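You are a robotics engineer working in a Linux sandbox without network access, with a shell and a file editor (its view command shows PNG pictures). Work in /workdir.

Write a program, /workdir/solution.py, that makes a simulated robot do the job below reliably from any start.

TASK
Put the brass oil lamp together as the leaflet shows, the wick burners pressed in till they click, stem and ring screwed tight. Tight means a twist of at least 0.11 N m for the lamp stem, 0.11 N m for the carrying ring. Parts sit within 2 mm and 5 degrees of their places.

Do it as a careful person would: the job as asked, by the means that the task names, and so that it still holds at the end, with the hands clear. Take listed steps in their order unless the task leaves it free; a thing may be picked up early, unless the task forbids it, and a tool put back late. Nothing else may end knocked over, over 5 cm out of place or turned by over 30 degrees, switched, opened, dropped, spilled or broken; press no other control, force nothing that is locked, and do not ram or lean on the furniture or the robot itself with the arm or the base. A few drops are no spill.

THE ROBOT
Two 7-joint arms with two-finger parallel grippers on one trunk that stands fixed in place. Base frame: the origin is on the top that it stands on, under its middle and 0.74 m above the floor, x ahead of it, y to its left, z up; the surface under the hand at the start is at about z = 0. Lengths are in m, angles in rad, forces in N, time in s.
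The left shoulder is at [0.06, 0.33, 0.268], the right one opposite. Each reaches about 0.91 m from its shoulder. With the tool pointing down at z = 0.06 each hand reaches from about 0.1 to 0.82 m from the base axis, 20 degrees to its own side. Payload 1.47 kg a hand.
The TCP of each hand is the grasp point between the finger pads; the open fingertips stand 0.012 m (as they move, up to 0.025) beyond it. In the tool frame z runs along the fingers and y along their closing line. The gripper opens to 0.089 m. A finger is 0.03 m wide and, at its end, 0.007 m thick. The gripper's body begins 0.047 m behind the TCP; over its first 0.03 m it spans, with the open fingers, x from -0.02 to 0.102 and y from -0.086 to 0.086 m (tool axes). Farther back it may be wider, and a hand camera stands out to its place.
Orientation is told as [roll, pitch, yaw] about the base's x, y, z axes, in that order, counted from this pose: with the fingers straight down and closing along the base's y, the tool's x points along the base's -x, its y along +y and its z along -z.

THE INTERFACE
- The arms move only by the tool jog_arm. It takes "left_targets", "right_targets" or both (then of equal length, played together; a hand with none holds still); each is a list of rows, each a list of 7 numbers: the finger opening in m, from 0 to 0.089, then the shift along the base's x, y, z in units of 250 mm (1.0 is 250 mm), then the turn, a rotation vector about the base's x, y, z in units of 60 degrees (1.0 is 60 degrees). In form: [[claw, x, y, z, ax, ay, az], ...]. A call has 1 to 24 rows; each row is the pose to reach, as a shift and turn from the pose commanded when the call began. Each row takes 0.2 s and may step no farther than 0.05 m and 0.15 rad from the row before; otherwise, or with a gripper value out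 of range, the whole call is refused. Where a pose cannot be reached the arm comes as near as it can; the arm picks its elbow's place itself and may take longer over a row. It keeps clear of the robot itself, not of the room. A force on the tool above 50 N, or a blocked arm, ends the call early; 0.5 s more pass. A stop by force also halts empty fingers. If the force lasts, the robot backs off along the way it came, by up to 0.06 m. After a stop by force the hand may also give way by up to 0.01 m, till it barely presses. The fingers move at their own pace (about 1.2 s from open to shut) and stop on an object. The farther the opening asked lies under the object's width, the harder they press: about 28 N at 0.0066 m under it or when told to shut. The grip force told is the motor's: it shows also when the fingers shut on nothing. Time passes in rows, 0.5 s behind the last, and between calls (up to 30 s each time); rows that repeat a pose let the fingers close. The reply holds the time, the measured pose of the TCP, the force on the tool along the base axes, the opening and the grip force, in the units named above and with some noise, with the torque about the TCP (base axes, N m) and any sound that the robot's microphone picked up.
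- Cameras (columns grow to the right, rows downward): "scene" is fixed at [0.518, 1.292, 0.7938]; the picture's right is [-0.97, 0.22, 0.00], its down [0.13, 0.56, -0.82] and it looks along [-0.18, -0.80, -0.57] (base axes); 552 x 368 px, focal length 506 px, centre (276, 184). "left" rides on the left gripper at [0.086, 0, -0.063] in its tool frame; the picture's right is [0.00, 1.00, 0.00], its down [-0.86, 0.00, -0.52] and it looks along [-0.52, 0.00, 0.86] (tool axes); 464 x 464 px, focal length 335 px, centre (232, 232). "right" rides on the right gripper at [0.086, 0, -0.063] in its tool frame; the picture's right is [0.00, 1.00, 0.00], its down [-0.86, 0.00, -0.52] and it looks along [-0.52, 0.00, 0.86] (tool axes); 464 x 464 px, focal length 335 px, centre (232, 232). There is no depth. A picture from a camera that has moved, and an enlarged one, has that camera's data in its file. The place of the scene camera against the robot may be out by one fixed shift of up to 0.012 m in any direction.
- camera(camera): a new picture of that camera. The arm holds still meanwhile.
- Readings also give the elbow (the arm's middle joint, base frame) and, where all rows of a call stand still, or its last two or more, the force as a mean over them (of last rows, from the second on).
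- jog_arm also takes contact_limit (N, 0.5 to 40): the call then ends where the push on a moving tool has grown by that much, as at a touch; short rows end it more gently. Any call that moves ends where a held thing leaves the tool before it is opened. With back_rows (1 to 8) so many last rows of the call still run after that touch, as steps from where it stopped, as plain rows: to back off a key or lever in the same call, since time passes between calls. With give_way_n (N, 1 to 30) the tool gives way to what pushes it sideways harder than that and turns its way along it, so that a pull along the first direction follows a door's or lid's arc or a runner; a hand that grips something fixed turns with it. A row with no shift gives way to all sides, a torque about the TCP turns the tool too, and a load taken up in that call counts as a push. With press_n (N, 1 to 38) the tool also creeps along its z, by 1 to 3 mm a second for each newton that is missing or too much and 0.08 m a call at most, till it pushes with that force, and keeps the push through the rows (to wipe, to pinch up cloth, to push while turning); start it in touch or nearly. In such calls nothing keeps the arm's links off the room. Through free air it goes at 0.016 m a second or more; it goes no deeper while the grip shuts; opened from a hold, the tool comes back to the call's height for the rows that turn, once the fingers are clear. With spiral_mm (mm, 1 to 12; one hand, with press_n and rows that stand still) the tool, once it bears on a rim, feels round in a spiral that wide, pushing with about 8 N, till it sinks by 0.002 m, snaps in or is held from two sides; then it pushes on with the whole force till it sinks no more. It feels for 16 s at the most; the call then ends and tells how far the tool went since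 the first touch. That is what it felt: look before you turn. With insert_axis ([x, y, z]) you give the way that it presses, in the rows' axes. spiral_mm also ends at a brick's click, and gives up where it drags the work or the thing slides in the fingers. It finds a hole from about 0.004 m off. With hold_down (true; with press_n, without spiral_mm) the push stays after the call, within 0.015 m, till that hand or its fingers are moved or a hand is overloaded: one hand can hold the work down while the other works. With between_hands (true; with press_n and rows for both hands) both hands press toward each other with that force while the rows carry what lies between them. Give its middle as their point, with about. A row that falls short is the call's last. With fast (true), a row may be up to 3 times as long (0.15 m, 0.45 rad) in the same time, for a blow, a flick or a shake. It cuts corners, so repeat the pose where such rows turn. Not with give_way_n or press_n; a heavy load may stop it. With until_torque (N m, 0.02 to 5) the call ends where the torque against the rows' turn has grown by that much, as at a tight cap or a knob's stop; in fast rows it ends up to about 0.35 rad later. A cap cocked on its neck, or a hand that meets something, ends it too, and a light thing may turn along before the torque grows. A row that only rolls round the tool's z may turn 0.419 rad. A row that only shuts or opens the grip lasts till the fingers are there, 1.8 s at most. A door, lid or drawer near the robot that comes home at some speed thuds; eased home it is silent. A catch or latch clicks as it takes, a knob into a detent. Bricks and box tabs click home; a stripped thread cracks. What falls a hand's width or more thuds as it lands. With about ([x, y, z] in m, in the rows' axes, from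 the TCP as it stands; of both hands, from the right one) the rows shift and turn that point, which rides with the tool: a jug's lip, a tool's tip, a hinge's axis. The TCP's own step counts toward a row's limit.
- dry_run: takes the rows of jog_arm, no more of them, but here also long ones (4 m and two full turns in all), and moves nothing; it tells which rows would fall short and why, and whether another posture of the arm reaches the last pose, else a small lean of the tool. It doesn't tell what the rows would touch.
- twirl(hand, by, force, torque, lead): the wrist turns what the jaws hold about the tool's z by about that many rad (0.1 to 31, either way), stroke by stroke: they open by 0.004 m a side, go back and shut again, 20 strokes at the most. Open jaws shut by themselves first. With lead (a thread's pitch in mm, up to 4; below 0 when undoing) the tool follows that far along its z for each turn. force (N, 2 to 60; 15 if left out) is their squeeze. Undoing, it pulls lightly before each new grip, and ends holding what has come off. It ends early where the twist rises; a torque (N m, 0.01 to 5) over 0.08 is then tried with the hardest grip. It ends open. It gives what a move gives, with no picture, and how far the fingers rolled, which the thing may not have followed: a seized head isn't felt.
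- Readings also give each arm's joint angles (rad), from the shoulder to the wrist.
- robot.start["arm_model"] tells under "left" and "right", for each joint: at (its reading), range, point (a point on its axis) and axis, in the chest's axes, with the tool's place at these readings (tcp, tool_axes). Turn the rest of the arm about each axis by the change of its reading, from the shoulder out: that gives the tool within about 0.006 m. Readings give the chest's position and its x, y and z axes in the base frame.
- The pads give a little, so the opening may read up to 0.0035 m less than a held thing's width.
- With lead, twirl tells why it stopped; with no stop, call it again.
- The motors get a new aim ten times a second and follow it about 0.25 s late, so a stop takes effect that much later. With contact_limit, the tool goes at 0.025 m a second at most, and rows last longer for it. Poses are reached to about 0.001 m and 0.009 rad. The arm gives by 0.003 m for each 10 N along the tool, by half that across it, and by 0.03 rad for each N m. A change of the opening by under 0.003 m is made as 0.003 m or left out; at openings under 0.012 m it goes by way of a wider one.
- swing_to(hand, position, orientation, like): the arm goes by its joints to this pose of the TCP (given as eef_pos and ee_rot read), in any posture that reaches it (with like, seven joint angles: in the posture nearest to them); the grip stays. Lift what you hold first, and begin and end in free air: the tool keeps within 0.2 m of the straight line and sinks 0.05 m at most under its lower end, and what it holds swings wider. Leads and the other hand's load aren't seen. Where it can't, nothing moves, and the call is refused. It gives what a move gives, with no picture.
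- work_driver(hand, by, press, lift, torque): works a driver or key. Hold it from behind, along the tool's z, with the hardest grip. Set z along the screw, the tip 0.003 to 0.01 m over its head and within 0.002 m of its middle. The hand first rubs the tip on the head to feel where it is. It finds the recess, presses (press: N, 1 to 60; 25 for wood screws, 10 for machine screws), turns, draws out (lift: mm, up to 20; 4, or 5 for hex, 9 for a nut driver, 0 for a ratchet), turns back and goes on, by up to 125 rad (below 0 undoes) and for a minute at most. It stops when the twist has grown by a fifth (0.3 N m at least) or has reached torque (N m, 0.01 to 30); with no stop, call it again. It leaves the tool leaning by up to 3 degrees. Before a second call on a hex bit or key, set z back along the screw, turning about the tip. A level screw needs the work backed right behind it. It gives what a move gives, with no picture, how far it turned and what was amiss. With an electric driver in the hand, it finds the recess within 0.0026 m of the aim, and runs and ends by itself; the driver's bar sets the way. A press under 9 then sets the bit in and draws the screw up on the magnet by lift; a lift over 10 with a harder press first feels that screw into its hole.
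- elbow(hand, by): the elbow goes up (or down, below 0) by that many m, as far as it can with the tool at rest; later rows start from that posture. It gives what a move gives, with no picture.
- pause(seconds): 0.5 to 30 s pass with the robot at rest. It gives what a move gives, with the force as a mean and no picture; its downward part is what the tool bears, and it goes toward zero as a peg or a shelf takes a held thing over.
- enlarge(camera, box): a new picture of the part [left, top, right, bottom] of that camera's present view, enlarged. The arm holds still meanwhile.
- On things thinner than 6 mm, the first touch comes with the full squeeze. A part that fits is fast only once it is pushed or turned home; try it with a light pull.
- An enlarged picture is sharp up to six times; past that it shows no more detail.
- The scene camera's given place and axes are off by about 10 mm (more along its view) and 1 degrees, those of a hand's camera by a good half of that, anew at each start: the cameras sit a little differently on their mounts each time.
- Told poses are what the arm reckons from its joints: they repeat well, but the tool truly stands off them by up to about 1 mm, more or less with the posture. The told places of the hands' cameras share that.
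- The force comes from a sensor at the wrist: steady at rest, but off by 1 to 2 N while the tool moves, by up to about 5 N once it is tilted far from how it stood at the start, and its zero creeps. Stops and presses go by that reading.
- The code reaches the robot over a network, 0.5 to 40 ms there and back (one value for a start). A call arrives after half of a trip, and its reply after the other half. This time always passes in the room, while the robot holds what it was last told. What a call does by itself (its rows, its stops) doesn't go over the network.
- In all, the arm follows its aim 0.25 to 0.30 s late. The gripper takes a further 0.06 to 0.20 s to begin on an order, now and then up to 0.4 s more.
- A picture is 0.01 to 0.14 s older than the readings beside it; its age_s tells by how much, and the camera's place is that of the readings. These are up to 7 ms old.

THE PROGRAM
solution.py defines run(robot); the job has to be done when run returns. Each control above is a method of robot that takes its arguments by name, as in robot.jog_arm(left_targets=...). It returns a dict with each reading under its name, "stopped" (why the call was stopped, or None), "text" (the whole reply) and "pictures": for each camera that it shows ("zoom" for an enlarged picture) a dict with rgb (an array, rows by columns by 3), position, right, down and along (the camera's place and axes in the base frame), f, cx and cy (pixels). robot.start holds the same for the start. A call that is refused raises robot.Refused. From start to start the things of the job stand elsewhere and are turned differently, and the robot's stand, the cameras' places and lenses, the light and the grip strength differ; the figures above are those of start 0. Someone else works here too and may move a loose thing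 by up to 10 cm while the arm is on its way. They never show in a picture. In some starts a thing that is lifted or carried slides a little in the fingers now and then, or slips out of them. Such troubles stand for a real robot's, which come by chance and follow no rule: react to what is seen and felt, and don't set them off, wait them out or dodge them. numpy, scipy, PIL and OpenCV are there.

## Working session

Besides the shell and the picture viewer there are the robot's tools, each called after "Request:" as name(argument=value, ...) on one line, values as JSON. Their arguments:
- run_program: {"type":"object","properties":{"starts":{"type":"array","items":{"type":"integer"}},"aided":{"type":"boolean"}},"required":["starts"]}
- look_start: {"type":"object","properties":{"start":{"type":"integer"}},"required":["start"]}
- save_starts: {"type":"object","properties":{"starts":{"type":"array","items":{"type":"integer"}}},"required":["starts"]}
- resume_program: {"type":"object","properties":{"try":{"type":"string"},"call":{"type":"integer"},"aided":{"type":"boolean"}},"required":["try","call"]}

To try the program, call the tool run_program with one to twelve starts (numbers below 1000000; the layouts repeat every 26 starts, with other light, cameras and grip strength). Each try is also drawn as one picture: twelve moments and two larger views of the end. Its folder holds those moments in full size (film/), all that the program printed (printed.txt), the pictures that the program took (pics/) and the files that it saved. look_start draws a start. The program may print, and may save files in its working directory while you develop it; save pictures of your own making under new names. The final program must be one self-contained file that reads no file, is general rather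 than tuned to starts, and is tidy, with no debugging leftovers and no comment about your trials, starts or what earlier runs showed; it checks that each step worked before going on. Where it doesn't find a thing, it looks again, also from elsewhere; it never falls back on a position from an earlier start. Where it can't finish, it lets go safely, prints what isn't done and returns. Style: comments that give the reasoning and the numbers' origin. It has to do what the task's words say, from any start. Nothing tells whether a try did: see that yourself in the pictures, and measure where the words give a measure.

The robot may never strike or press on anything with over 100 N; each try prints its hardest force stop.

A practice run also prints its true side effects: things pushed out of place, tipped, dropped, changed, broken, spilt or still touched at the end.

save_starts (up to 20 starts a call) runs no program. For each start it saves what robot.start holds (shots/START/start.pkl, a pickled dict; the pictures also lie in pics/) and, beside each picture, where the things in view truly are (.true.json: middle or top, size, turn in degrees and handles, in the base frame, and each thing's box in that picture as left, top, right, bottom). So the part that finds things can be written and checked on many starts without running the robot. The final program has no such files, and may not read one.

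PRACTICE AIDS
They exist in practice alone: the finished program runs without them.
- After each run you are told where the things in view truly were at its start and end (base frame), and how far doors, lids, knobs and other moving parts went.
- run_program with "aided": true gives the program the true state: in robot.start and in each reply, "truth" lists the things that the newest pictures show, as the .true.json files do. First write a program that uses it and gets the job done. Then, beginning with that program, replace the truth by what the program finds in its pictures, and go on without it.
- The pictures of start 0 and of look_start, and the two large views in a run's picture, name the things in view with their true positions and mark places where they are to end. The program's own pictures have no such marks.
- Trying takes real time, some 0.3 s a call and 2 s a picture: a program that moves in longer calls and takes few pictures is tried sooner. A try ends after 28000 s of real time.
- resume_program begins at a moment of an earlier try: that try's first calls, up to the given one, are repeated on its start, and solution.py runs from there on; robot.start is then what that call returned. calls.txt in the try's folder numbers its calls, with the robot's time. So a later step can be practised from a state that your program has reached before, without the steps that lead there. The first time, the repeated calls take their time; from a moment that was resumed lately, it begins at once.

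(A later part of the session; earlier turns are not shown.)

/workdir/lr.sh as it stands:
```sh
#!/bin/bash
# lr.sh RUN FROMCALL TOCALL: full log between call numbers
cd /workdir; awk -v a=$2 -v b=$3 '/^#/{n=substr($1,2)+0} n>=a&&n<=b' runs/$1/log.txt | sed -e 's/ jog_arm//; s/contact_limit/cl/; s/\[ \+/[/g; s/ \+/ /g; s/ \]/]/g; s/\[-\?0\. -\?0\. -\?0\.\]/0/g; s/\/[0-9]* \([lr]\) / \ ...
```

View /workdir/runs/044_start172/film.png

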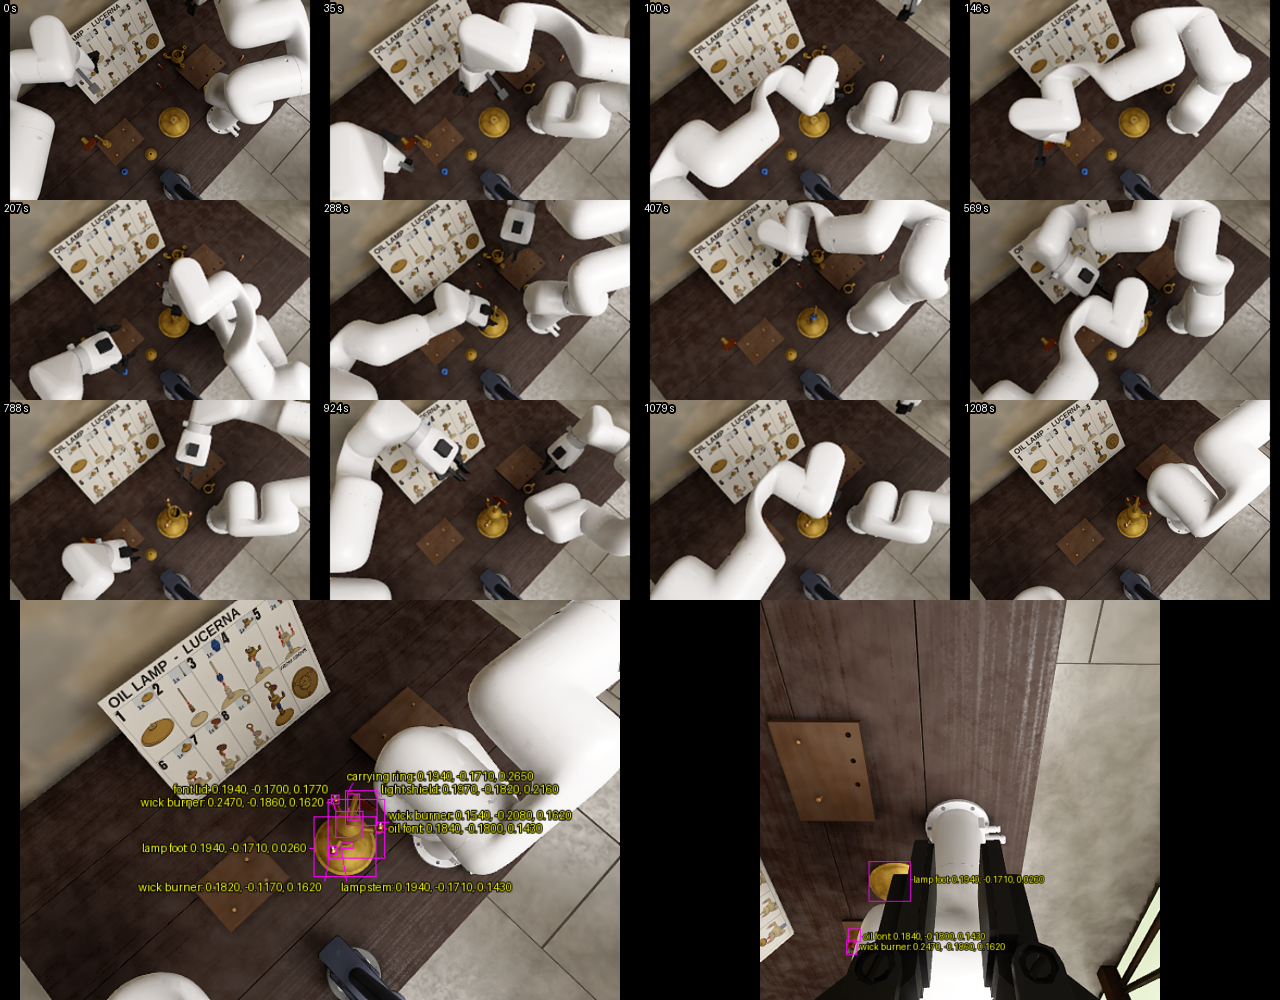

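```bash
cd /workdir && ./lr.sh 044_start167 222 260 "enlarge\|pause"; echo ======; ./lr.sh 044_start168 252 291 "enlarge\|pause"
```

```text
#222 t347 l swing_to -> [347.8 231.3 314.9] F [0.9 -1.5 0.4] w25.6/26N dq0.01
#223 t348 l 1x w0.016 [0.2 0.6 -17.9] [-0.3 -0.1 0.] cl=6 -> [348.2 232.6 296.9] F [0.6 -1.1 1.2] w25.6/25N
#225 t352 r swing_to -> [314.9 30.7 382.4] F [0.7 -0.4 0.3] w88.7/0N dq0.01
  F12 lamp stem q1.00 [77 96] [353.1 240.8 41.7] lean0.0 yaw160.1 moved [1.2 2. 1.7] 0 [0s]
  F13 glazed bead q0.86 [152 80] [352.2 239.9 263.4] lean0.9 yaw64.3 moved [0.1 0.8 -0.5] [-0.7 0.6 4.3] [0s]
#227 t354 r swing_to -> [430.7 102.1 301.8] F [0.5 0.1 -0.1] w88.7/0N dq0.05
#228 t355 r swing_to -> [448.8 158. 337.3] F [0.8 0.1 0.] w88.7/0N dq0.01
  F14 lamp stem q1.00 [76 96 94] [352. 238.4 42.4] lean0.0 yaw160.1 moved [0.2 -0.3 2.4] 0 [0s]
  F15 glazed bead q0.83 [151 95 82] [351.4 238.7 263.6] lean0.8 yaw61.3 moved [-0.7 -0.5 -0.3] [-0.7 0.5 1.2] [0s]
 :: measure [351.9 239.1 259.8] lean0.2 yaw62.4 lamp [352.7 239.6 40.] lean0.0 yaw160.1 [1s]
#230 t358 r swing_to -> [443.5 79.4 306.9] F [0.6 0. 0.2] w88.7/0N dq0.00
#231 t359 r swing_to -> [218.8 -76.5 147.2] F [1. 0.3 -0.4] w88.7/0N dq0.10
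#232 t362 r swing_to -> [243.6 -146. 408.5] F [0.4 0.1 -0.5] w88.7/0N dq0.01
#233 t363 l 1x w0.016 [0.9 0.6 -4.9] [-0.2 0.1 0.] cl=4 -> [349. 233.6 291.8] F [0.5 -1.1 0.3] w25.6/26N
#235 t364 l 1x w0.016 [0. -0.4 -6.7] [0.3 -0.2 -0.1] cl=4 -> [349.4 233. 285.3] F [0.6 -1.2 0.6] w25.6/25N
#236 t364 l 1x w0.016 [-0.2 0.1 -0.] 0 -> [349.3 233.1 285.4] F [0.6 -1.1 0.6] w25.6/25N
#237 t369 l 21x w0.016 [-0. -0. -20.3] 0 cl=3 -> [349.4 232.9 266.5] F [0. -0.3 3.3] w25.6/26N
#238 t370 l 24x w0.016 [-0. -0. -119.5] 0 cl=8 -> [349.4 233. 266.1] F [0.3 -0.9 0.4] w25.6/26N STOP2 CONTACT; the commanded pose now lies on the row's line, as far along
>> bead: the glazed bead jammed on the stem
#239 t372 l 5x w0.016 [0. 0. 50.] 0 -> [348.6 233.3 316.8] F [0.2 -1.2 0.6] w25.6/25N
CHECKPOINT freed 239
#240 t374 l swing_to -> [357.6 233.7 318.9] F [0.5 -0.3 -0.2] w25.6/25N dq0.04
#241 t375 l 1x w0.016 [0.1 0.5 -17.8] [-0. -0.1 -0.1] cl=6 -> [358. 235. 301.8] F [0.7 -0.3 -0.2] w25.6/25N
#243 t377 r swing_to -> [158.7 -1.1 298.8] F [1. 0.2 -0.1] w88.7/0N dq0.04
#244 t379 r swing_to -> [241. 199.7 348.2] F [0.5 -0.5 0.4] w88.7/0N dq0.21
  F16 lamp stem q1.00 [75 90] [351.9 238.6 40.9] lean0.0 yaw160.1 moved [-0.8 -1. 0.9] 0 [0s]
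  F17 glazed bead q0.94 [153 80] [353.5 239.6 268.8] lean0.3 yaw140.8 moved [0.7 -0.8 4.1] [-0.2 0. 5.7] [0s]
 :: measure [353.4 240.1 267.4] lean0.2 yaw139.8 lamp [351.4 239.4 40.] lean0.0 yaw160.1 [0s]
#246 t381 r swing_to -> [158.3 -1. 299.3] F [1. 0.1 -0.4] w88.7/0N dq0.03
#247 t383 r swing_to -> [243.9 -146.6 408.1] F [0.6 0. -0.2] w88.7/0N dq0.01
#248 t384 l 1x w0.016 [-2.1 -0.7 -12.3] [0. -0.1 0.1] cl=4 -> [355.3 233.6 289.4] F [0.7 -0.2 0.] w25.6/25N
#250 t385 l 1x w0.016 [0.5 0.7 -7.] [0.2 0.2 0.] cl=4 -> [355.8 234.6 281.6] F [0.9 -0.3 0.1] w25.6/25N
#251 t390 l 20x w0.016 [-0. -0. -19.2] 0 cl=3 -> [355.9 234.4 262.7] F [0.5 -0.2 0.2] w25.6/26N
#252 t395 l 24x w0.016 [-0. -0. -118.5] 0 cl=8 -> [356. 234.4 143.9] F [0.5 -0.4 -0.2] w25.6/25N
#253 t396 l 4x w0.016 [-0. -0. -19.8] 0 cl=8 -> [356.1 234.4 124.4] F [0.4 -0.2 -0.1] w25.6/25N
#254 t399 l 8x w0.016 [-0. -0. -6.] 0 cl=2.5 -> [356.2 234.4 119.3] F [0.7 -0.1 0.6] w25.6/25N STOP8 CONTACT; the commanded pose now lies on the row's line, as far along 
#255 t400 l 2x w0.033 0 0 -> [356.2 234.4 119.3] F [0.6 -0.2 0.4] w32.9/0N
#256 t402 l 6x w0.033 [28.8 -31.3 55.6] 0 -> [384.9 202.9 174.9] F [0.6 -0.1 0.3] w32.9/0N
#257 t403 l swing_to -> [402.3 197.6 277.5] F [0.5 0. -0.2] w32.9/0N dq0.01
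#259 t405 l swing_to -> [411. 343.5 236.4] F [-0.2 1. -0.3] w32.9/0N dq0.14
  F18 lamp stem q0.98 [77 110] [351.7 238.8 40.4] lean0.1 yaw160.1 moved [0.3 -0.5 0.4] [-0.1 -0. -0.] [0s]
  F19 glazed bead q0.87 [169 172] [351.5 239. 86.5] lean0.3 yaw134.1 moved [-0.2 -0.5 1.6] [0.1 0.3 -5.6] [0s]
 :: measure [351.7 238.8 86.3] lean0.2 yaw136.2 lamp [351.6 238.5 40.] lean0.0 yaw160.1 [1s]
 :: inspect 0.3 mm high [1s]
CHECKPOINT before thread_on font 260
======
#253 t381 r 1x w0.048 [-0.4 -0.7 -7.1] [-0.1 -0.1 0.] cl=4 -> [428. 170.1 287.9] F [-0.3 0. -2.2] w57.9/25N
#254 t385 r 21x w0.048 [-0. -0. -20.5] 0 cl=3 -> [427.8 170. 269.9] F [0. 0.1 -2.] w57.9/26N STOP21 CONTACT; the commanded pose now lies on the row's line, as far along a
#255 t386 r 1x w0.048 [0.1 0.2 2.5] [-0.1 -0.1 0.] cl=4 -> [427.7 170.2 272.3] F [-0.3 0.4 -2.3] w57.9/26N
#256 t388 r 5x w0.048 [-0. -0. -4.9] 0 cl=3 -> [427.6 170.6 270.3] F [-0.2 0.2 -2.3] w57.9/26N STOP5 CONTACT; the commanded pose now lies on the row's line, as far along 
#257 t389 r 1x w0.048 [0.7 0.4 2.5] [-0. -0.2 -0.] cl=4 -> [428.3 170. 272.7] F [0. 0.1 -2.3] w57.9/25N
#258 t389 r 1x w0.048 [-0. 0.5 0.] 0 -> [428.4 171.4 272.7] F [-0.2 -0.5 -2.2] w57.9/26N
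#259 t390 r 1x w0.048 [-0.1 -0.2 0.] 0 -> [428.3 171.4 272.7] F [-0.1 -0.8 -2.5] w57.9/26N
#260 t391 r 1x w0.048 [-0. -0.2 0.] 0 -> [428.3 171.4 272.8] F [0.1 -0.8 -2.5] w57.9/25N
#261 t392 r 1x w0.048 [-0. -0.2 0.] 0 -> [428.2 170.3 272.7] F [-0.4 0.1 -2.3] w57.9/25N
#262 t393 r 6x w0.048 [-0. -0. -5.3] 0 cl=3 -> [428.1 170.2 269.6] F [-0.5 -0.1 -2.3] w57.9/26N STOP6 CONTACT; the commanded pose now lies on the row's line, as far along
#263 t394 r 1x w0.048 [-0.9 0.4 2.5] [0.4 0.2 -0.1] cl=4 -> [427.7 171.2 272.7] F [0.1 -0.5 -2.3] w57.9/26N
#264 t395 r 1x w0.048 [-0.2 -0.3 -0.] 0 -> [426.9 170.6 273.2] F [-0.1 0.2 -2.2] w57.9/26N
#265 t397 r 6x w0.048 [-0. -0. -5.8] 0 cl=3 -> [427.8 170.2 266.6] F [0.4 -0.6 -2.4] w57.9/25N
#266 t398 r 22x w0.048 [-0. -0. -105.2] 0 cl=8 -> [428. 169.7 256.5] F [0.4 -1. -2.6] w57.9/26N STOP5 CONTACT; the commanded pose now lies on the row's line, as far along
>> font: the oil font jammed on the stem
#267 t400 r 6x w0.048 [0. 0. 70.] 0 -> [427.1 170.4 326.5] F [-0.2 0.1 -2.1] w57.9/26N
CHECKPOINT freed 267
#268 t402 l swing_to -> [60.1 591.2 407.7] F [0.3 0. -0.1] w32.8/0N dq0.01
269 r swing_to REFUSED the right arm refused swing_to: it found no way there; nothing moved [0.5582 -0.0768 0.6297 1.5791 -0.358 0.888 -0.4102] [0.319 0.258 0.513 1.653 0
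#269 t404 r swing_to -> [381.9 190.7 415.9] F [0.2 0.1 -2.] w57.9/26N dq0.05
#270 t407 r swing_to -> [318. 206. 538.4] F [0. 0.2 -2.3] w57.9/25N dq0.07
#271 t409 r swing_to -> [417.3 177.7 320.8] F [0. 0.1 -2.1] w57.9/25N dq0.03
#272 t410 r 1x w0.048 [-0.4 -0.2 -17.4] [0.1 -0.1 0.] cl=6 -> [416.8 177.2 304.] F [0. 0.4 -1.8] w57.9/25N
#274 t413 l swing_to -> [441.6 312.9 360.3] F [-1.9 -1.5 0.8] w32.8/0N dq0.04
  F16 lamp stem q0.73 [74 48] [425.5 175.3 38.4] lean0.0 yaw-97.1 moved [-0.5 -4.1 -1.6] 0 [0s]
  F17 oil font q0.91 [122 154] [423.3 178.5 267.] lean3.0 yaw-75.6 moved [-1.4 -0.4 2.4] [-0.4 2.7 -0.5] [0s]
 :: measure [425.3 179.4 266.6] lean3.0 yaw-75.5 lamp [428.7 176. 40.] lean0.0 yaw-97.1 [0s]
#276 t414 r 1x w0.048 [1.2 -3.4 -12.3] [0.5 -2.9 0.1] cl=4 -> [416.8 173.6 291.3] F [0.3 0.2 -1.8] w57.9/25N
#278 t415 r 1x w0.048 [1.4 -0.1 -6.4] [-0.3 0.3 -0.1] cl=4 -> [419.4 174.4 285.6] F [0.1 0.2 -1.5] w57.9/26N
#279 t416 r 1x w0.048 [-0.6 -0.4 -0.] 0 -> [418.9 173.5 284.9] F [-0.1 0.3 -1.8] w57.9/25N
#280 t416 r 1x w0.048 [-0.3 0. -0.] 0 -> [418.9 173.5 284.9] F [0. 0.3 -1.6] w57.9/26N
#281 t417 r 1x w0.048 [-0.3 0. -0.] 0 -> [417.6 173.5 285.2] F [0. 0.4 -1.8] w57.9/25N
#282 t418 r 1x w0.048 [0.3 0. -0.] 0 -> [417.8 173.5 285.3] F [-0.2 0.3 -1.8] w57.9/25N
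#283 t422 r 21x w0.048 [-0. -0. -20.4] 0 cl=3 -> [418.6 173.2 264.7] F [0. 0.6 -1.8] w57.9/25N
#284 t428 r 22x w0.048 [-0. -0. -105.8] 0 cl=8 -> [418.7 173.3 159.] F [0.3 1.7 -1.4] w57.9/26N
#285 t430 r 8x w0.048 [-0. -0. -6.1] 0 cl=2.5 -> [418.5 173.4 154.8] F [0. 0.2 -1.4] w57.9/26N STOP8 CONTACT; the commanded pose now lies on the row's line, as far along 
#286 t431 r 2x w0.065 0 0 -> [418.5 173.4 154.7] F [0.1 0.1 0.3] w65.3/0N
#287 t433 r 5x w0.065 [-37.5 -10.1 45.8] 0 -> [380.3 162.8 200.4] F [0.1 0.3 0.5] w65.3/0N
#288 t434 l swing_to -> [446.3 319. 270.3] F [-1.7 -1.9 0.6] w32.8/0N dq0.01
#290 t435 r swing_to -> [300.3 138.3 282.3] F [0. 0.5 0.2] w65.3/0N dq0.01
  F18 lamp stem q0.98 [57 67] [426.1 176.2 40.7] lean0.0 yaw-97.1 moved [-2.5 0.2 0.7] 0 [0s]
  F19 oil font q0.96 [232 261] [426.7 175.1 118.5] lean0.1 yaw-75.3 moved [-2.2 -0.9 0.6] [-0. 0. 0.1] [0s]
 :: measure [426.8 175.2 118.9] lean0.1 yaw-75.2 lamp [426.7 175.6 40.] lean0.0 yaw-97.1 [1s]
 :: inspect 0.9 mm high [1s]
CHECKPOINT before press_in burner 1 291
```

```bash
cd /workdir && cat src/90_job.py
```

```text
# ---------------------------------------------------------------- the job

# Heights over the table, from stacking the models: where each part's lower end belongs,
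# the top of the foot's stud, and the stem's shoulder and threaded tip.
SEATS = {"stem": 0.040, "bead": 0.086, "font": 0.118, "lid": 0.162, "shield": 0.192, "ring": 0.234}
STUD, SHOULDER, TIP = 0.052, 0.234, 0.246
STANDOFF = 0.018        # a part is measured this far above what it goes on
PITCH = {"stem": 1.25 * MM, "ring": 1.0 * MM}       # M8 and M6
TIGHT = {"stem": 0.21, "ring": 0.28}                # N m: well over the 0.11 asked, as a reading may be 0.05 off
LAST_TURN = 48 * DEG    # the twist builds up over 30 degrees, and the pads may slip by 15 before they bite
HARDEST_PRESS = 42      # N: push fits take up to 35, and the arm stops itself at 50
ATTEMPTS = 10


def rolled(q):
    """The posture with the wrist turned every way."""
    return [np.r_[q[:6], a] for a in np.arange(-3, 3, 0.5)]


def lying(shape, up, spot):
    """The part on that spot with that side up, turned every way."""
    poses = [shifted(T, spot) for T in resting_poses(shape, [up])]
    spins = YAWS if lean(poses[0]) < DEG else YAWS[::24 // (shape.fold or 2)]
    return [G for T in poses[::2 if len(poses) > 8 else 8] for G in spun(T, spins)]


def flute_grips(stem):
    """Slanted grips all round the stem's fluted part; the pads' lower corner stays 5 mm above the foot."""
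    return [frame(R, stem[:3, 3] + 0.02 * EZ - R @ (0.004, 0, 0.014)) for R in (tool_axes(yaw, -39 * DEG) for yaw in YAWS)]


def plate_grips(shield):
    """Grips all along the upper rim of the shield's plate, reaching 10 mm over it."""
    return [shield @ frame(R, (0, 0.03, 0.025) - (0.037 + 0.008 * abs(R[0, 2])) * R[:, 2])
            for R in (tool_axes(yaw, pitch) for yaw, pitch in grid((0, 180), range(-75, 90, 15)) * DEG)]


def upright_tools(part, height, opening, yaws=YAWS):
    """Upright tools on the part's axis, with the fingertips at that height of the part."""
    return [frame(tool_axes(heading(part[:3, 0]) + yaw), part[:3, 3] + (height + fingertip(opening)) * EZ) for yaw in yaws]


class Job:
    def __init__(self, robot):
        readings = dict(robot.start)
        self.world = World([np.add(readings["arm_model"][hand]["point"][0], readings["chest position"]) * (1, 1, 0)
                            for hand in HANDS])
        self.arms = left, right = [Arm(robot, hand, readings, self.world) for hand in HANDS]
        left.other, right.other = right, left
        self.scout = Scout(self.world, self.arms)
        self.built = self.scout.built
        self.taken_from = None         # where the part in the hand lay

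    # -- where parts go

    def on_axis(self, height):
        return np.r_[self.world.poses["foot"][:2, 3], height]

    def round_axis(self, angle):
        """A turn about the stem, in four stages."""
        return [turned(np.eye(4), a * EZ, self.on_axis(0)) for a in np.linspace(0, angle, 5)[1:]]

    def turn_round_axis(self, arm, angle, **options):
        about = (self.on_axis(0) - arm.pose[:3, 3]) * (1, 1, 0)
        arm.jog(turn=angle * EZ, turn_step=1.5 * DEG, about=about.tolist(), **options)

    def mouths(self, name):
        """The piece of the lamp that takes the part, and the points where the two can first meet."""
        if KIT[name] is not BURNER:
            return ("foot", [self.on_axis(STUD)]) if name == "stem" else ("stem", [self.on_axis(TIP)])
        taken = [self.world.poses[n][:3, 3] for n in self.built if KIT[n] is BURNER]
        return "font", [cup for cup in apply(self.world.poses["font"], CUPS) if all(norm(cup - t) > 0.03 for t in taken)]

    def depth(self, name):
        """How far the part goes beyond that point."""
        return SHANK if KIT[name] is BURNER else (STUD if name == "stem" else TIP) - SEATS[name]

    def goals(self, name):
        """The leaflet shows the shield's plate midway between two spouts; other parts may face any way."""
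        yaws = heading(self.world.poses["font"][:3, 0]) + YAWS[::8] if name == "shield" else YAWS
        return [frame(rot(EZ * yaw), mouth - self.depth(name) * EZ) for mouth in self.mouths(name)[1] for yaw in yaws]

    # -- taking parts up

    def stagings(self, name, pose):
        """For each of a few free spots of the table, the part lying there turned every way: much as it
        does at this pose, or in a handier way."""
        shape = KIT[name]
        return (lying(shape, up, spot) for spot in free_spots(self.world, name) for up in shape.rests[:shape.rest_of(pose) + 1])

    def plan_taking(self, name):
        """The best plan that takes the part to the lamp, or to a better place on the table if the two
        moves are much easier than the one.  Gives the plan, and whether it leads to the lamp."""
        shape, pose, grips = KIT[name], self.world.poses[name], Grips(self.arms, self.world, name)
        to_lamp = self.goals(name), self.depth(name) + 2 * STANDOFF
        direct = grips.plan(pose, *to_lamp)
        best = (direct.cost - 1.5 if direct else np.inf, direct)
        for poses in self.stagings(name, pose):
            while poses and best[0] > 3.5:
                plan = grips.plan(pose, poses, HOVER)
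                if not plan or plan.cost > best[0]:
                    break
                onward = grips.plan(squared_up(shape, plan.goal), *to_lamp)
                if onward:
                    best = min(best, (max(plan.cost, onward.cost), plan), key=lambda b: b[0])
                poses = [T for T in poses if norm((T - plan.goal)[:3, 2]) > 0.8]       # try another heading
        if not best[1]:
            best = min([best, *self.plans_turning_over(grips, pose)], key=lambda b: b[0])
        rough = best[0] > 5.5 and self.plan_pinching(name)
        if rough and rough.cost + 1.5 < best[0]:
            return rough, False
        return best[1], best[1] is direct

    def plans_turning_over(self, grips, pose):
        """(cost, plan) for a part that fell on its head: ways to the handiest rest that a hand can bring it to.
        It may be set down on an edge, and rocks the last of the way by itself."""
        shape, plans = grips.shape, []
        for rest in shape.rests[:shape.rest_of(pose)]:
            for spot, tilt in itertools.product(free_spots(self.world, grips.name), (0, 20 * DEG, 40 * DEG)):
                up = rot(tilt * unit(least_turn(rest, pose[2, :3]))) @ rest
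                plan = grips.plan(pose, lying(shape, up, spot), HOVER)
                plans += [(plan.cost + tilt, plan)] if plan else []
            if any(cost < 5.5 for cost, _ in plans):
                break
        return plans

    def plan_pinching(self, name):
        """For a part in a tight corner: any pinch that takes it to a free spot, just as it lies."""
        grips, pose = Grips(self.arms, self.world, name, rough=True), self.world.poses[name]
        plans = [grips.plan(pose, lying(KIT[name], pose[2, :3], spot), HOVER) for spot in free_spots(self.world, name)]
        return min(filter(None, plans), key=lambda plan: plan.cost, default=None)

    def fetch(self, name):
        """Takes the part in a grip that suits the lamp, if need be by way of a better place on the table."""
        self.empty_hands()
        for _ in range(4):
            self.scout.locate(name)
            plan, direct = self.plan_taking(name)
            if plan and direct:
                return self.pick(name, plan)
            if plan:
                self.put_down(self.pick(name, plan), [plan.goal])
            elif not self.move_neighbour(name):
                break
        raise Trouble(f"there is no way to take the {KIT[name].name}")

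    def move_neighbour(self, name):
        """Makes room by taking away the nearest loose part; tells whether there was one to take."""
        away = {n: gap(T, self.world.poses[name])[0] for n, T in self.world.poses.items() if n not in self.built + [name]}
        other = min(away, key=away.get, default=None)
        if away.get(other, np.inf) > 0.12:
            return False
        self.scout.locate(other)
        plan = self.plan_aside(other)
        if plan:
            self.put_down(self.pick(other, plan), [plan.goal])
        return bool(plan)

    def plan_aside(self, name):
        grips, pose = Grips(self.arms, self.world, name), self.world.poses[name]
        return next(filter(None, (grips.plan(pose, poses, HOVER) for poses in self.stagings(name, pose))), None)

    def clear_of_lamp(self, name):
        """Moves the part away if it would be hard to get at once the font overhangs it."""
        world = self.world
        self.empty_hands()
        if name not in world.poses or norm((world.poses[name] - world.poses["foot"])[:2, 3]) > 0.19:
            return
        lamp = [apply(frame(rot(EZ * yaw), self.on_axis(SEATS[part] + lift)), KIT[part].sparse)
                for part, lift in (("stem", 0), ("font", 0), ("font", 0.022)) for yaw in YAWS[:8:2]]
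        furniture, world.furniture = world.furniture, np.vstack([world.furniture] + lamp)
        later = self.plan_aside(name)
        world.furniture = furniture
        if not later or later.cost > 3:
            self.scout.locate(name)
            now = self.plan_aside(name)
            if now and (not later or now.cost < later.cost - 0.7):
                self.put_down(self.pick(name, now), [now.goal])

    def pick(self, name, plan):
        arm, hold, shape, pose = plan.arm, plan.hold, KIT[name], self.world.poses[name]
        arm.grip(hold.width + PLAY)
        arm.travel(plan.postures)
        tool, low, high = way_out(self.world, pose @ inv(plan.grip))
        aside, up = (low - tool)[:3, 3], (high - low)[:3, 3] / HOVER
        arm.move(shifted(low, 0.8 * HOVER * up))
        # A last look, as the part may have been moved while the arm was on its way.
        picture = snap(arm, apply(pose, shape.sparse))
        stiffness = freedom((20, 20, 0.05), (0.02, 0.02, 0.02 if lean(pose) < 45 * DEG and not shape.fold else 20))
        fit = refine([Fit(shape.pieces, pose, stiffness, self.world.pieces([name]))], [picture], anchor=picture)
        if fit.support and (fit.quality < 0.55 or gap(fit.pose, pose)[0] > 5 * MM):
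            raise Trouble(f"the {shape.name} is no longer where it was")
        tool = fit.pose @ inv(plan.grip)
        arm.move(shifted(tool, aside + 0.035 * up), contact_limit=6)
        arm.check_way(shifted(tool, aside), tool)
        free = arm.force()
        blocked = arm.lower(tool[2, 3] + 6 * MM, 4, up=up) > 2 * MM
        if aside.any() and not blocked:
            for shift in (aside, 0):
                arm.move(shifted(tool, shift + 2 * MM * up), step=4 * MM, contact_limit=4)
        if blocked or arm.lower(tool[2, 3], 4, 1.5 * MM, up) > 3 * MM:
            raise Trouble(f"the fingers met something on their way to the {shape.name}")
        if arm.force()[2] - free[2] > 1:
            arm.jog(1.2 * MM * EZ)
        arm.grip(hold.least - 10 * MM)
        if not hold.least - 4 * MM < arm.width < hold.width + 2 * MM:
            raise Trouble(f"the fingers closed to {arm.width / MM:.0f} mm on the {shape.name}")
        grip = shifted(plan.grip, (tool[:3, 3] - arm.pose[:3, 3]) @ tool[:3, :3] * (1, 0, 1))
        arm.load = Load(name, grip, np.clip(arm.width + MM, hold.least, hold.width))
        self.taken_from = self.world.poses.pop(name)
        if aside.any():
            arm.jog(aside + 2 * MM * EZ, contact_limit=6)
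        arm.jog(0.02 * up, contact_limit=15)
        arm.withdraw()
        self.check_load(arm)
        return arm

    def check_load(self, arm):
        if not arm.holding:
            raise Trouble(f"the {KIT[arm.load.name].name} slipped out of the fingers")

    def carry(self, arm, goals, rise):
        """Brings the load above the goal that the arm can lower it to best, and gives that goal."""
        _, grip, width = arm.load
        _, i, postures = best_way([arm], self.world, [goal @ inv(grip) for goal in goals], rise, width + LET_GO, (), width)
        arm.travel(postures)
        self.check_load(arm)
        return goals[i]

    def let_go(self, arm):
        name, grip, width = arm.load
        self.world.poses[name], arm.load = arm.pose @ grip, None
        arm.grip(width + LET_GO)
        arm.withdraw()

    def put_down(self, arm, goals):
        height = (self.carry(arm, goals, HOVER) @ inv(arm.load.grip))[2, 3]
        if arm.lower(height + 6 * MM, 4) < 2 * MM:
            arm.lower(height - 1.5 * MM, 2.5, 1.2 * MM)
        self.let_go(arm)

    # -- bringing parts to the lamp

    def line_up(self, name):
        """Ends with the part upright in a hand, a little over the point where it meets the lamp.
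        Gives the arm, and the tool's pose in which the two meet."""
        arm = next((a for a in self.arms if a.load and a.load.name == name), None) or self.fetch(name)
        depth, goal = self.depth(name), None
        for _ in range(4):
            if goal is None:
                goal = self.carry(arm, self.goals(name), depth + 2 * STANDOFF)
            arm.move(shifted(goal @ inv(arm.load.grip), (depth + STANDOFF) * EZ), contact_limit=6)
            part = self.measure_load(arm)
            mouth = min(self.mouths(name)[1], key=lambda m: norm(m - part[:3, 3]))
            goal = frame(rot(least_turn(part[:3, 2], EZ)) @ part[:3, :3], mouth - depth * EZ)
            if name == "shield":
                goal = min(self.goals(name), key=lambda g: gap(g, part)[1])
            tool = goal @ inv(arm.load.grip)
            off, askew = norm((part - goal)[:2, 3]), gap(part, goal)[1]
            if off > 0.02 or askew > 8 * DEG or not way_is_free(self.world, way_up(tool, depth), hand_boxes(arm.width)):
                goal = None
            elif off < 6 * MM and askew < 3 * DEG:
                arm.make_room(arm.postures_along(way_up(tool, depth)[::-1]))
                arm.move(shifted(tool, (depth + STANDOFF / 2) * EZ), contact_limit=4)
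                arm.check_way(tool)
                return arm, shifted(tool, depth * EZ)
        raise Trouble(f"the {KIT[name].name} could not be lined up")

    def measure_load(self, arm):
        """A part in the fingers can shift along the pads and pivot between them, but hardly otherwise."""
        name, tool = arm.load.name, arm.pose
        part, closing = tool @ arm.load.grip, tool[:3, 1]
        guesses = [shifted(turned(part, closing * angle * DEG, apply(tool, 0.018 * EZ)), -sunk * MM * EZ)
                   for angle in (0, -12, 12, -25, 25, -40, 40) for sunk in (0, 7)]
        across = unit(np.cross(closing, part[:3, 2]))
        stiffness = freedom(8, (5 if name == "font" else 0.3, 15, 5), np.c_[across, closing, np.cross(across, closing)])
        target, mouths = self.mouths(name)
        part = self.scout.measure(arm, name, guesses, stiffness, target, min(mouths, key=lambda m: norm(m - part[:3, 3])))
        arm.load = arm.load._replace(grip=inv(tool) @ part)
        return part

    def inspect(self, name, arm=None):
        """Measures a part that was let go on the lamp; gives how far it stands above its seat."""
        pose = self.world.poses[name]
        target, mouths = self.mouths(name)
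        mouth = min(mouths, key=lambda m: norm(m - pose[:3, 3]))
        point = mouth if target != "stem" else self.on_axis(min(pose[2, 3] + KIT[name].height + 0.02, TIP))
        if "lid" in self.built:        # too little is left to see of the stem
            target, point = "lid", self.on_axis(SEATS["shield"])
        guesses = spun(pose, YAWS[:24 // KIT[name].fold] if KIT[name].fold else [0])
        pose = self.world.poses[name] = self.scout.measure(arm, name, guesses, ANYHOW, target, point)
        mouth = min(self.mouths(name)[1], key=lambda m: norm(m - pose[:3, 3]))
        if norm((pose[:3, 3] - mouth)[:2]) > 2 * MM or lean(pose) > 8 * DEG:
            raise Misplaced(f"the {KIT[name].name} is not on its place")
        if name != "font":
            self.world.poses[name] = frame(rot(EZ * heading(pose[:3, 0])), np.r_[mouth[:2], pose[2, 3]])
        return pose[2, 3] - SEATS.get(name, mouth[2] - SHANK)

    def is_down(self, name):
        """A height from pictures may be 1.5 mm off, while a part that hangs on an edge or on the start of
        its thread stands at least 4 mm too high.  Before that is believed, it is seen from elsewhere."""
        for _ in range(3):
            with suppress(Misplaced):
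                if self.inspect(name) < 2 * MM:
                    return True
            for arm in self.arms:
                arm.shun()
        return False

    def enter(self, name, least, most):
        """Lowers the part into or over its mate, by between least and most.  Where it bears on an edge
        instead, it is lifted off and tried again all round, within the arm's error.
        Gives the arm, and the tool's height at which the two met."""
        arm, meeting = self.line_up(name)
        height, first = 2 * MM, arm.dice.uniform(0, np.pi / 2)
        for aside in [0, 0] + [0.8 * MM * level(first + yaw) for yaw in YAWS[::6]]:
            arm.zero_in(shifted(meeting, aside + height * EZ))
            left = arm.lower(meeting[2, 3] - most, 3, MM)
            self.check_load(arm)
            if left < most - least:
                return arm, meeting[2, 3]
            height = left - most + 2.5 * MM
        raise Trouble(f"the {KIT[name].name} did not go in")

    def is_started(self, name):
        """Whether an earlier attempt left the part on the lamp, or it fell into place."""
        pose = self.world.poses.get(name)
        if pose is None or min(norm((pose[:3, 3] - mouth)[:2]) for mouth in self.mouths(name)[1]) > 5 * MM:
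            return False
        with suppress(Misplaced):
            self.inspect(name)
            return True
        return False

    def reach_for(self, name, tools, opening, shut_to=None, stroke=()):
        """Brings an empty hand down to a part on the lamp; tools gives the poses to choose from,
        for the part's pose.  Gives the arm."""
        arm, i, postures = best_way(self.arms, self.world, tools(self.world.poses[name]), 0.05,
                                    opening, [name], shut_to, stroke)
        arm.grip(opening)
        arm.travel(postures)
        arm.at_work = True
        self.inspect(name, arm)
        tool = min(tools(self.world.poses[name]), key=lambda T: gap(T, arm.pose)[1])
        arm.make_room(postures)
        arm.zero_in(shifted(tool, 0.025 * EZ))
        arm.check_way(tool)
        if arm.lower(tool[2, 3], 4, 3 * MM) > 2 * MM:
            raise Trouble(f"the fingers met something on their way to the {KIT[name].name}")
        return arm

    # -- the steps

    def thread_on(self, name):
        """Bead, font, lid and shield are guided down the stem till they rest on what is below."""
        if self.is_started(name) and self.is_down(name):
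            return
        arm, meeting = self.enter(name, TIP - SHOULDER + 4 * MM, TIP - SHOULDER + 6 * MM)
        seated = meeting - self.depth(name)
        if arm.lower(seated + 4 * MM, 8) > 2 * MM:
            raise Trouble(f"the {KIT[name].name} jammed on the stem")
        arm.lower(seated - 2 * MM, 2.5, 0.8 * MM)
        self.let_go(arm)
        if not self.is_down(name):
            raise Trouble(f"the {KIT[name].name} does not sit right")

    def set_shield(self, name):
        if len(self.scout.free_arms) == 2:
            self.inspect("font")       # for the way its spouts point
        self.thread_on(name)
        self.aim_shield()

    def shield_error(self):
        """The turn that would bring its plate midway between two spouts, by the last measurements."""
        return wrap(heading(self.world.poses["font"][:3, 0]) - heading(self.world.poses["shield"][:3, 0]), 120 * DEG)

    def aim_shield(self):
        """Turns it on the stem, by its plate, if two measurements agree that it is off."""
        if abs(self.shield_error()) > 2.5 * DEG:
            self.inspect("font")
            self.inspect("shield")
        if abs(self.shield_error()) > 2.5 * DEG:
            stroke = self.round_axis(self.shield_error())
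            arm = self.reach_for("shield", plate_grips, 0.014, 0.003, stroke)
            arm.grip(0)
            self.turn_round_axis(arm, self.shield_error(), contact_limit=4)
            self.world.poses["shield"] = self.round_axis(self.shield_error())[-1] @ self.world.poses["shield"]
            arm.grip(0.014)
            arm.withdraw()
            self.inspect("shield")
        if abs(self.shield_error()) > 3.5 * DEG:
            raise Trouble("the light shield faces the wrong way")

    def press_in(self, name):
        """A burner drops into its cup but for the last millimetre.  Then the shut fingertips push on its top
        till it clicks.  The arm sags sideways as the push grows, so each step also yields that way."""
        if not self.is_started(name):
            self.let_go(self.enter(name, SHANK - 4 * MM, SHANK)[0])
        arm = self.reach_for(name, lambda burner: upright_tools(burner, BURNER.height + 4 * MM, 0), 0)
        free, clicks = arm.force(), arm.clicks
        arm.lower(arm.pose[2, 3] - 8 * MM, 2, 0.8 * MM)
        touch, push, way = arm.pose, np.zeros(3), np.zeros(3)
        while arm.clicks == clicks and push[2] < HARDEST_PRESS and gap(arm.pose, touch)[0] < 6 * MM and norm(way) < 0.05:
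            step = 0.2 * MM * push * (1, 1, 0) - 1.5 * MM * EZ        # some 2 N more
            arm.jog(step, rest=2)
            push, way = arm.reading("mean force") - free, way + step
        arm.jog(-way, step=3 * MM)
        arm.jog(0.02 * EZ)
        arm.grip(0.02)
        arm.withdraw()
        # One that stays silent under the hardest push, and stands flush, had clicked before.
        if not ((arm.clicks > clicks or push[2] >= HARDEST_PRESS) and self.is_down(name)):
            raise Trouble("the wick burner has not clicked home")

    def run_down(self, name, height, speed):
        """Sets the stem or ring on its thread, takes it from above with the fingertips at that height,
        and turns it by half turns till it stiffens.  Gives the arm, its open fingers round the part."""
        if not self.is_started(name):
            self.let_go(self.enter(name, 4.5 * MM, 10 * MM)[0])
        yaws = YAWS[::12] if name == "ring" else YAWS
        arm = self.reach_for(name, lambda part: upright_tools(part, height, 0.008, yaws), 0.03, 0.008)
        arm.make_room(rolled(arm.q))
        clockwise = -np.sign(arm.kin.jacobian(arm.kin.links(arm.q))[0, 5, 6])
        for _ in range(12):            # either thread is four turns long
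            stroke = np.pi / 2 - clockwise * arm.q[6]
            if stroke > 0:
                arm.grip(0)
                if abs(arm.width - 0.008) > 3 * MM:
                    raise Trouble(f"the fingers closed to {arm.width / MM:.0f} mm on the {KIT[name].name}")
                if arm.jog(-PITCH[name] * stroke / (2 * np.pi) * EZ, -stroke * EZ, turn_step=speed, until_torque=0.08)["stopped"]:
                    break
            arm.grip(0.056 if name == "ring" else 0.02)       # wide enough to pass round the ring's loop
            arm.jog(turn=np.pi * EZ, turn_step=0.4)
        arm.grip(0.02)
        return arm

    def tighten(self, arm, name):
        """Grips and turns in small steps till the twist stands at TIGHT.  The hand presses down with
        some 5 N meanwhile, so that the foot does not turn on the table.  Tells whether it got there."""
        axis = self.on_axis(0)
        free = arm.twist(axis)
        arm.grip(0)
        arm.jog(-2 * MM * EZ)
        turned_by, twist = 0, 0
        while turned_by < LAST_TURN and twist < TIGHT[name]:
            step = (3 if twist < 0.12 else 1.5) * DEG
            self.turn_round_axis(arm, -step)
            turned_by, twist = turned_by + step, arm.twist(axis) - free
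        arm.grip(arm.width + PLAY)
        arm.withdraw()
        return twist >= TIGHT[name]

    def screw_in_stem(self, name):
        """The pads slip on the thin rod at 0.1 N m, so the last twist is given on the fluted part.
        If no hand gets there, it is left to the ring, whose twist goes through the stem's thread too."""
        self.run_down(name, 0.168, 0.3).withdraw()
        if not self.is_down(name):
            raise Trouble("the lamp stem is not screwed down")
        for _ in range(3):
            with suppress(NoWay):
                if self.tighten(self.reach_for(name, flute_grips, 0.04, 0.025, self.round_axis(-LAST_TURN)), name):
                    return
                raise Trouble("the lamp stem is not tight")
            self.free_hands()

    def screw_on_ring(self, name):
        if not self.tighten(self.run_down(name, 0.042, 0.1), name):
            raise Trouble("the carrying ring is not tight")
        if not self.is_down(name):
            raise Trouble("the carrying ring is not screwed down")

    def check_shield(self, name):
        """The stem may have taken it or the font along while the ring was tightened."""
        self.inspect("font")
        self.inspect(name)
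        self.aim_shield()

    # -- the whole job

    def set_aside(self, arm):
        """Puts the load on a free spot of the table, else back where it lay."""
        for goals in [*self.stagings(arm.load.name, self.taken_from), [self.taken_from]]:
            with suppress(NoWay):
                return self.put_down(arm, goals)

    def free_hands(self):
        """After trouble: notes a lost part, lets go of anything that is not carried, and backs off."""
        for arm in self.arms:
            if arm.load and not arm.holding:
                (name, grip, _), arm.load = arm.load, None
                self.scout.last_seen[name] = place = apply(arm.pose, grip[:3, 3])
                seat = min(self.goals(name), key=lambda goal: gap(goal, arm.pose @ grip))
                if norm((seat[:3, 3] - place)[:2]) < 0.02:
                    self.world.poses[name] = seat
            if not arm.load and arm.reading("finger_force") > 5:
                arm.grip(arm.width + PLAY)
            arm.shun()
            arm.withdraw()

    def empty_hands(self):
        for arm in self.arms:
            if arm.load:
                self.set_aside(arm)

    def persist(self, name, step, attempts=ATTEMPTS):
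        """Tries a step till it works.  After every third failure, the table is looked over afresh."""
        trouble = None
        for arm in self.arms:
            arm.aim, arm.shunned = None, []
        for attempt in range(attempts):
            try:
                if trouble:
                    self.free_hands()
                    if isinstance(trouble, LampLost) or attempt % 3 == 0:
                        self.scout.locate_lamp()
                    if attempt % 3 == 0:
                        self.start_afresh(name)
                return step(name)
            except (Trouble, ValueError) as error:       # a fit to pictures that show nothing may have no solution
                trouble = error
                print(f"{name}: {trouble}")
        raise trouble

    def start_afresh(self, name):
        for other in KIT:
            if other != name and other not in self.built:
                with suppress(Trouble):
                    self.scout.locate(other)
        self.empty_hands()

    def steps(self):
        return [("stem", self.screw_in_stem), ("bead", self.thread_on), ("font", self.thread_on),
                ("burner 1", self.press_in), ("burner 2", self.press_in), ("burner 3", self.press_in),
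                ("lid", self.thread_on), ("shield", self.set_shield), ("ring", self.screw_on_ring)]

    def mount(self, name, step):
        self.persist(name, step)
        self.built.append(name)
        if name in SEATS:              # known better from the parts' sizes than from pictures
            self.world.poses[name][2, 3] = SEATS[name]

    def assemble(self):
        self.scout.survey()
        for name in [n for n in self.world.poses if n not in ("foot", "stem")]:
            try:
                self.persist(name, self.clear_of_lamp, 3)
            except Trouble:
                self.free_hands()
                self.empty_hands()
        for name, step in self.steps():
            self.mount(name, step)
        self.persist("shield", self.check_shield, 3)

    def stand_clear(self):
        self.free_hands()
        self.empty_hands()
        for arm in self.arms:
            if arm.parkings:
                with suppress(NoWay):
                    arm.go(arm.parkings[0][0])


def run(robot):
    job = Job(robot)
    try:
        job.assemble()
        print("The lamp is assembled.")
    except (Trouble, ValueError) as trouble:
        print(f"Stopped, because {trouble}.  Not mounted: {', '.join(n for n in KIT if n not in job.built) or 'nothing'}.")
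    with suppress(Trouble):
        job.stand_clear()
```

```bash
cd /workdir && awk '/^#/{n=substr($1,2)+0} n>=140&&n<=208' runs/044_start172/log.txt | grep -v "enlarge\|swing_to" | sed -e 's/ jog_arm//; s/contact_limit/cl/; s/\[ \+/[/g; s/ \+/ /g; s/ \]/]/g; s/\[-\?0\. -\?0\. -\?0\.\]/0/g; s/about=[^>]*>//' | cut -c1-150 | tail -60
```

```text
 :: inspect -0.1 mm high [2s]
#148 t263/424 l 2x w0.040 0 0 -> [293.6 2.5 237.] F [-0.3 -0.1 0.] M [0. -0.03 0.02] w39.6/0N
 :: first_good F10 lamp foot q0.99 [197 331] [193.1 -170.9 0.2] lean0.1 yaw1.1 moved [-0.8 -0.8 0.2] 0 [0s]
 :: first_good F11 lamp stem q0.94 [161 92] [193.2 -170.9 40.2] lean0.2 yaw-159.0 moved [-0.6 -0.5 0.3] [-0.2 0.1 2.8] [0s]
 :: measure [193.3 -170.8 39.7] lean0.2 yaw-153.0 lamp [193.3 -170.7 0.] lean0.0 yaw1.1 [1s]
 :: inspect -0.3 mm high [1s]
#155 t274/434 l 2x w0.040 [-0. -0.8 -25.6] [-0.1 -0.1 0.] cl=4 -> [198.5 -167. 97.8] F [-0.1 -0.4 0.1] M [0.04 -0.01 -0.04] w39.6/0N
#156 t274/434 l 1x w0.040 [-0.6 0.2 0.] 0 -> [196.8 -167.2 97.4] F [-0.2 -0.1 0.] M [0.01 -0.02 -0.01] w39.6/0N
#157 t275/435 l 1x w0.040 [0.3 0.3 0.] 0 -> [197.6 -166.2 97.8] F [0. -0.2 0.] M [0.02 -0.01 -0.03] w39.6/0N
#158 t276/435 l 1x w0.040 [-0.1 -0.2 0.] 0 -> [197.6 -166.2 97.8] F [-0.1 0. 0.] M [-0.01 -0.01 0.] w39.6/0N
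#159 t277/436 l 1x w0.040 [-0.1 -0.2 0.] 0 -> [197.6 -166.3 97.8] F [0. -0.3 0.1] M [0.04 -0.01 -0.03] w39.6/0N
#161 t279/438 l 9x w0.040 [-0. -0. -24.7] 0 cl=4 -> [197.7 -166.8 73.4] F [0.1 0. 0.] M [0. 0. -0.02] w39.6/0N
#162 t280/438 l pause seconds=0.5 -> [197.7 -166.6 73.5] F [-0.2 -0.2 0.2] M [0.02 -0.04 -0.02] w39.6/0N
#163 t282/441 l 2x w0.000 0 0 -> [197.2 -166.5 73.4] F [0.2 -0.2 0.5] M [-0.02 -0.01 -0.04] w26.9/28N
#164 t282/442 l 1x w0.000 [-0. -0. -2.] 0 -> [197.2 -166.5 73.4] F [-0.7 1.8 5.3] M [0.04 -0.01 -0.01] w26.9/28N
#165 t283/443 l 2x w0.000 0 [-0. -0. -3.]  [197.4 -166.7 73.4] F [-1.1 1.9 5.5] M [0.02 0. 0.04] w26.9/28N
#166 t284/445 l pause seconds=0.5 -> [197.4 -166.7 73.4] F [-1. 2.1 5.6] M [0.02 0. 0.03] w26.9/28N
#167 t285/446 l 2x w0.000 0 [-0. -0. -3.]  [197.6 -166.9 73.3] F [-0.9 1.6 5.9] M [0.04 -0.01 0.06] w26.9/28N
#168 t286/447 l pause seconds=0.5 -> [197.6 -166.9 73.3] F [-1. 1.6 5.9] M [0.02 -0.01 0.04] w26.9/28N
#169 t287/448 l 2x w0.000 0 [-0. -0. -3.]  [197.7 -167.2 73.3] F [-1. 2.3 5.7] M [0.04 -0.02 0.09] w26.9/28N
#170 t288/450 l pause seconds=0.5 -> [197.7 -167.2 73.3] F [-0.8 2.1 5.6] M [0.05 -0.01 0.09] w26.9/28N
#171 t289/451 l 1x w0.000 0 [-0. -0. -1.5]  [197.8 -167.3 73.3] F [-0.8 1.8 5.4] M [0.05 -0.03 0.08] w26.9/28N
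#172 t290/452 l pause seconds=0.5 -> [197.8 -167.3 73.3] F [-0.6 2.1 5.6] M [0.04 -0.01 0.05] w26.9/28N
#173 t291/454 l 2x w0.000 0 [-0. -0. -3.]  [198. -167.6 73.2] F [-1.5 2. 6.1] M [0.06 -0.04 0.1] w26.9/28N
#174 t292/455 l pause seconds=0.5 -> [198. -167.6 73.2] F [-1.3 1.9 6.] M [0.06 0. 0.05] w26.9/28N
#175 t293/456 l 2x w0.000 0 [-0. -0. -3.]  [198.1 -167.8 73.2] F [-0.8 1.2 4.6] M [0.1 -0.01 0.13] w26.9/28N
#176 t294/458 l pause seconds=0.5 -> [198.1 -167.8 73.2] F [-0.7 2.2 5.4] M [0.04 -0.01 0.12] w26.9/28N
#177 t295/459 l 1x w0.000 0 [-0. -0. -1.5]  [198.2 -168. 73.2] F [-1. 2.6 5.8] M [0.02 -0.03 0.15] w26.9/28N
#178 t296/460 l pause seconds=0.5 -> [198.2 -168. 73.2] F [-1. 2.6 5.9] M [0.03 -0.03 0.13] w26.9/28N
#179 t296/461 l 1x w0.000 0 [-0. -0. -1.5]  [198.3 -168.1 73.2] F [-1.4 2.3 5.6] M [0.02 -0.03 0.15] w26.9/28N
#180 t297/462 l pause seconds=0.5 -> [198.3 -168.1 73.2] F [-1.2 2.2 5.6] M [0.04 0. 0.13] w26.9/28N
#181 t298/463 l 1x w0.000 0 [-0. -0. -1.5]  [198.4 -168.3 73.2] F [-1.1 1.8 5.6] M [0.06 0.01 0.14] w26.9/28N
#182 t299/465 l pause seconds=0.5 -> [198.4 -168.3 73.2] F [-1.3 1.6 5.3] M [0.05 0. 0.13] w26.9/28N
#183 t300/466 l 1x w0.000 0 [-0. -0. -1.5]  [198.5 -168.4 73.2] F [-1.2 2.5 5.8] M [0.03 0.02 0.17] w26.9/27N
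#184 t301/467 l pause seconds=0.5 -> [198.5 -168.4 73.2] F [-1.3 2.5 5.7] M [0.02 0.01 0.16] w26.9/28N
#185 t302/468 l 1x w0.000 0 [-0. -0. -1.5]  [198.5 -168.6 73.2] F [-0.9 2.3 5.6] M [0.07 0.03 0.17] w26.9/28N
#186 t303/469 l pause seconds=0.5 -> [198.5 -168.6 73.2] F [-0.9 2.1 5.5] M [0.07 0.02 0.12] w26.9/28N
#187 t304/470 l 1x w0.000 0 [-0. -0. -1.5]  [198.5 -168.7 73.1] F [-0.6 1.9 4.5] M [0.04 0.01 0.17] w26.9/28N
#188 t304/472 l pause seconds=0.5 -> [198.5 -168.7 73.1] F [-0.6 2. 5.] M [0.07 0. 0.14] w26.9/28N
#189 t305/473 l 1x w0.000 0 [-0. -0. -1.5]  [198.2 -168.7 72.9] F [-0.9 1.9 5.5] M [0.05 0. 0.14] w26.9/28N
#190 t306/474 l pause seconds=0.5 -> [198.2 -168.7 72.9] F [-1. 2.1 5.7] M [0.02 -0.02 0.16] w26.9/28N
#191 t307/475 l 1x w0.000 0 [-0. -0. -1.5]  [198.1 -169. 72.8] F [-2. 4.2 6.5] M [0.05 0.02 0.13] w26.9/28N
#192 t308/476 l pause seconds=0.5 -> [198.1 -169. 72.8] F [-2.1 3.9 6.4] M [0.07 0.03 0.11] w26.9/28N
#193 t309/477 l 1x w0.000 0 [-0. -0. -1.5]  [198.2 -168.9 72.7] F [-2.2 2. 5.8] M [0.02 0.01 0.11] w26.9/28N
#194 t310/479 l pause seconds=0.5 -> [198.2 -168.9 72.7] F [-2.3 1.9 5.6] M [0.02 0.02 0.09] w26.9/28N
#195 t311/480 l 1x w0.000 0 [-0. -0. -1.5]  [198.1 -169.1 72.6] F [-1.6 3.7 6.2] M [0.04 -0.03 0.04] w26.4/28N
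#196 t312/481 l pause seconds=0.5 -> [198.1 -169.1 72.6] F [-1.4 3.6 6.4] M [0.06 -0.02 0.01] w26.4/28N
#197 t313/482 l 2x w0.000 0 [-0. -0. -3.]  [198.4 -169.4 72.6] F [-1.9 2.1 5.1] M [0.04 0.07 0.02] w26.4/28N
#198 t314/483 l pause seconds=0.5 -> [198.4 -169.4 72.6] F [-1.9 2.1 5.2] M [0.05 0.06 0.01] w26.4/28N
#199 t314/485 l 2x w0.000 0 [-0. -0. -3.]  [198.6 -169.8 72.5] F [-2.1 2.1 4.] M [-0.01 -0.03 0.19] w26.0/28N
#200 t316/486 l pause seconds=0.5 -> [198.6 -169.8 72.5] F [-1.9 1.7 3.8] M [0.01 -0.01 0.17] w26.0/28N
#201 t316/487 l 1x w0.000 0 [-0. -0. -1.5]  [198.6 -169.9 72.5] F [-1.6 3.7 4.6] M [0. -0.02 0.16] w26.0/28N
#202 t317/489 l pause seconds=0.5 -> [198.7 -169.9 72.5] F [-1.6 3.4 4.5] M [0.04 -0.03 0.12] w26.0/28N
#203 t318/490 l 1x w0.000 0 [-0. -0. -1.5]  [198.4 -170. 72.5] F [-1.7 3.2 4.3] M [0. -0.04 0.16] w26.0/28N
#204 t319/491 l pause seconds=0.5 -> [198.4 -170. 72.5] F [-1.7 3.3 4.] M [-0.02 -0.02 0.16] w26.0/28N
#205 t320/492 l 1x w0.000 0 [-0. -0. -1.5]  [198.4 -170.2 72.4] F [-2.6 1.6 4.1] M [0.08 0.07 0.33] w26.0/28N
#206 t321/494 l pause seconds=0.5 -> [198.4 -170.2 72.4] F [-2.5 1.7 4.1] M [0.07 0.07 0.33] w26.0/28N
#207 t323/496 l 2x w0.036 0 0 -> [198.4 -170.2 72.4] F [0. -0.3 -0.1] M [0.01 -0.01 -0.03] w35.5/0N
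#208 t325/497 l 6x w0.036 [44.1 2.7 54.3] 0 -> [243.4 -167.4 125.7] F [-0.3 -0.3 0.1] M [0.03 -0.05 -0.03] w35.5/0N
CHECKPOINT before thread_on bead 208
```

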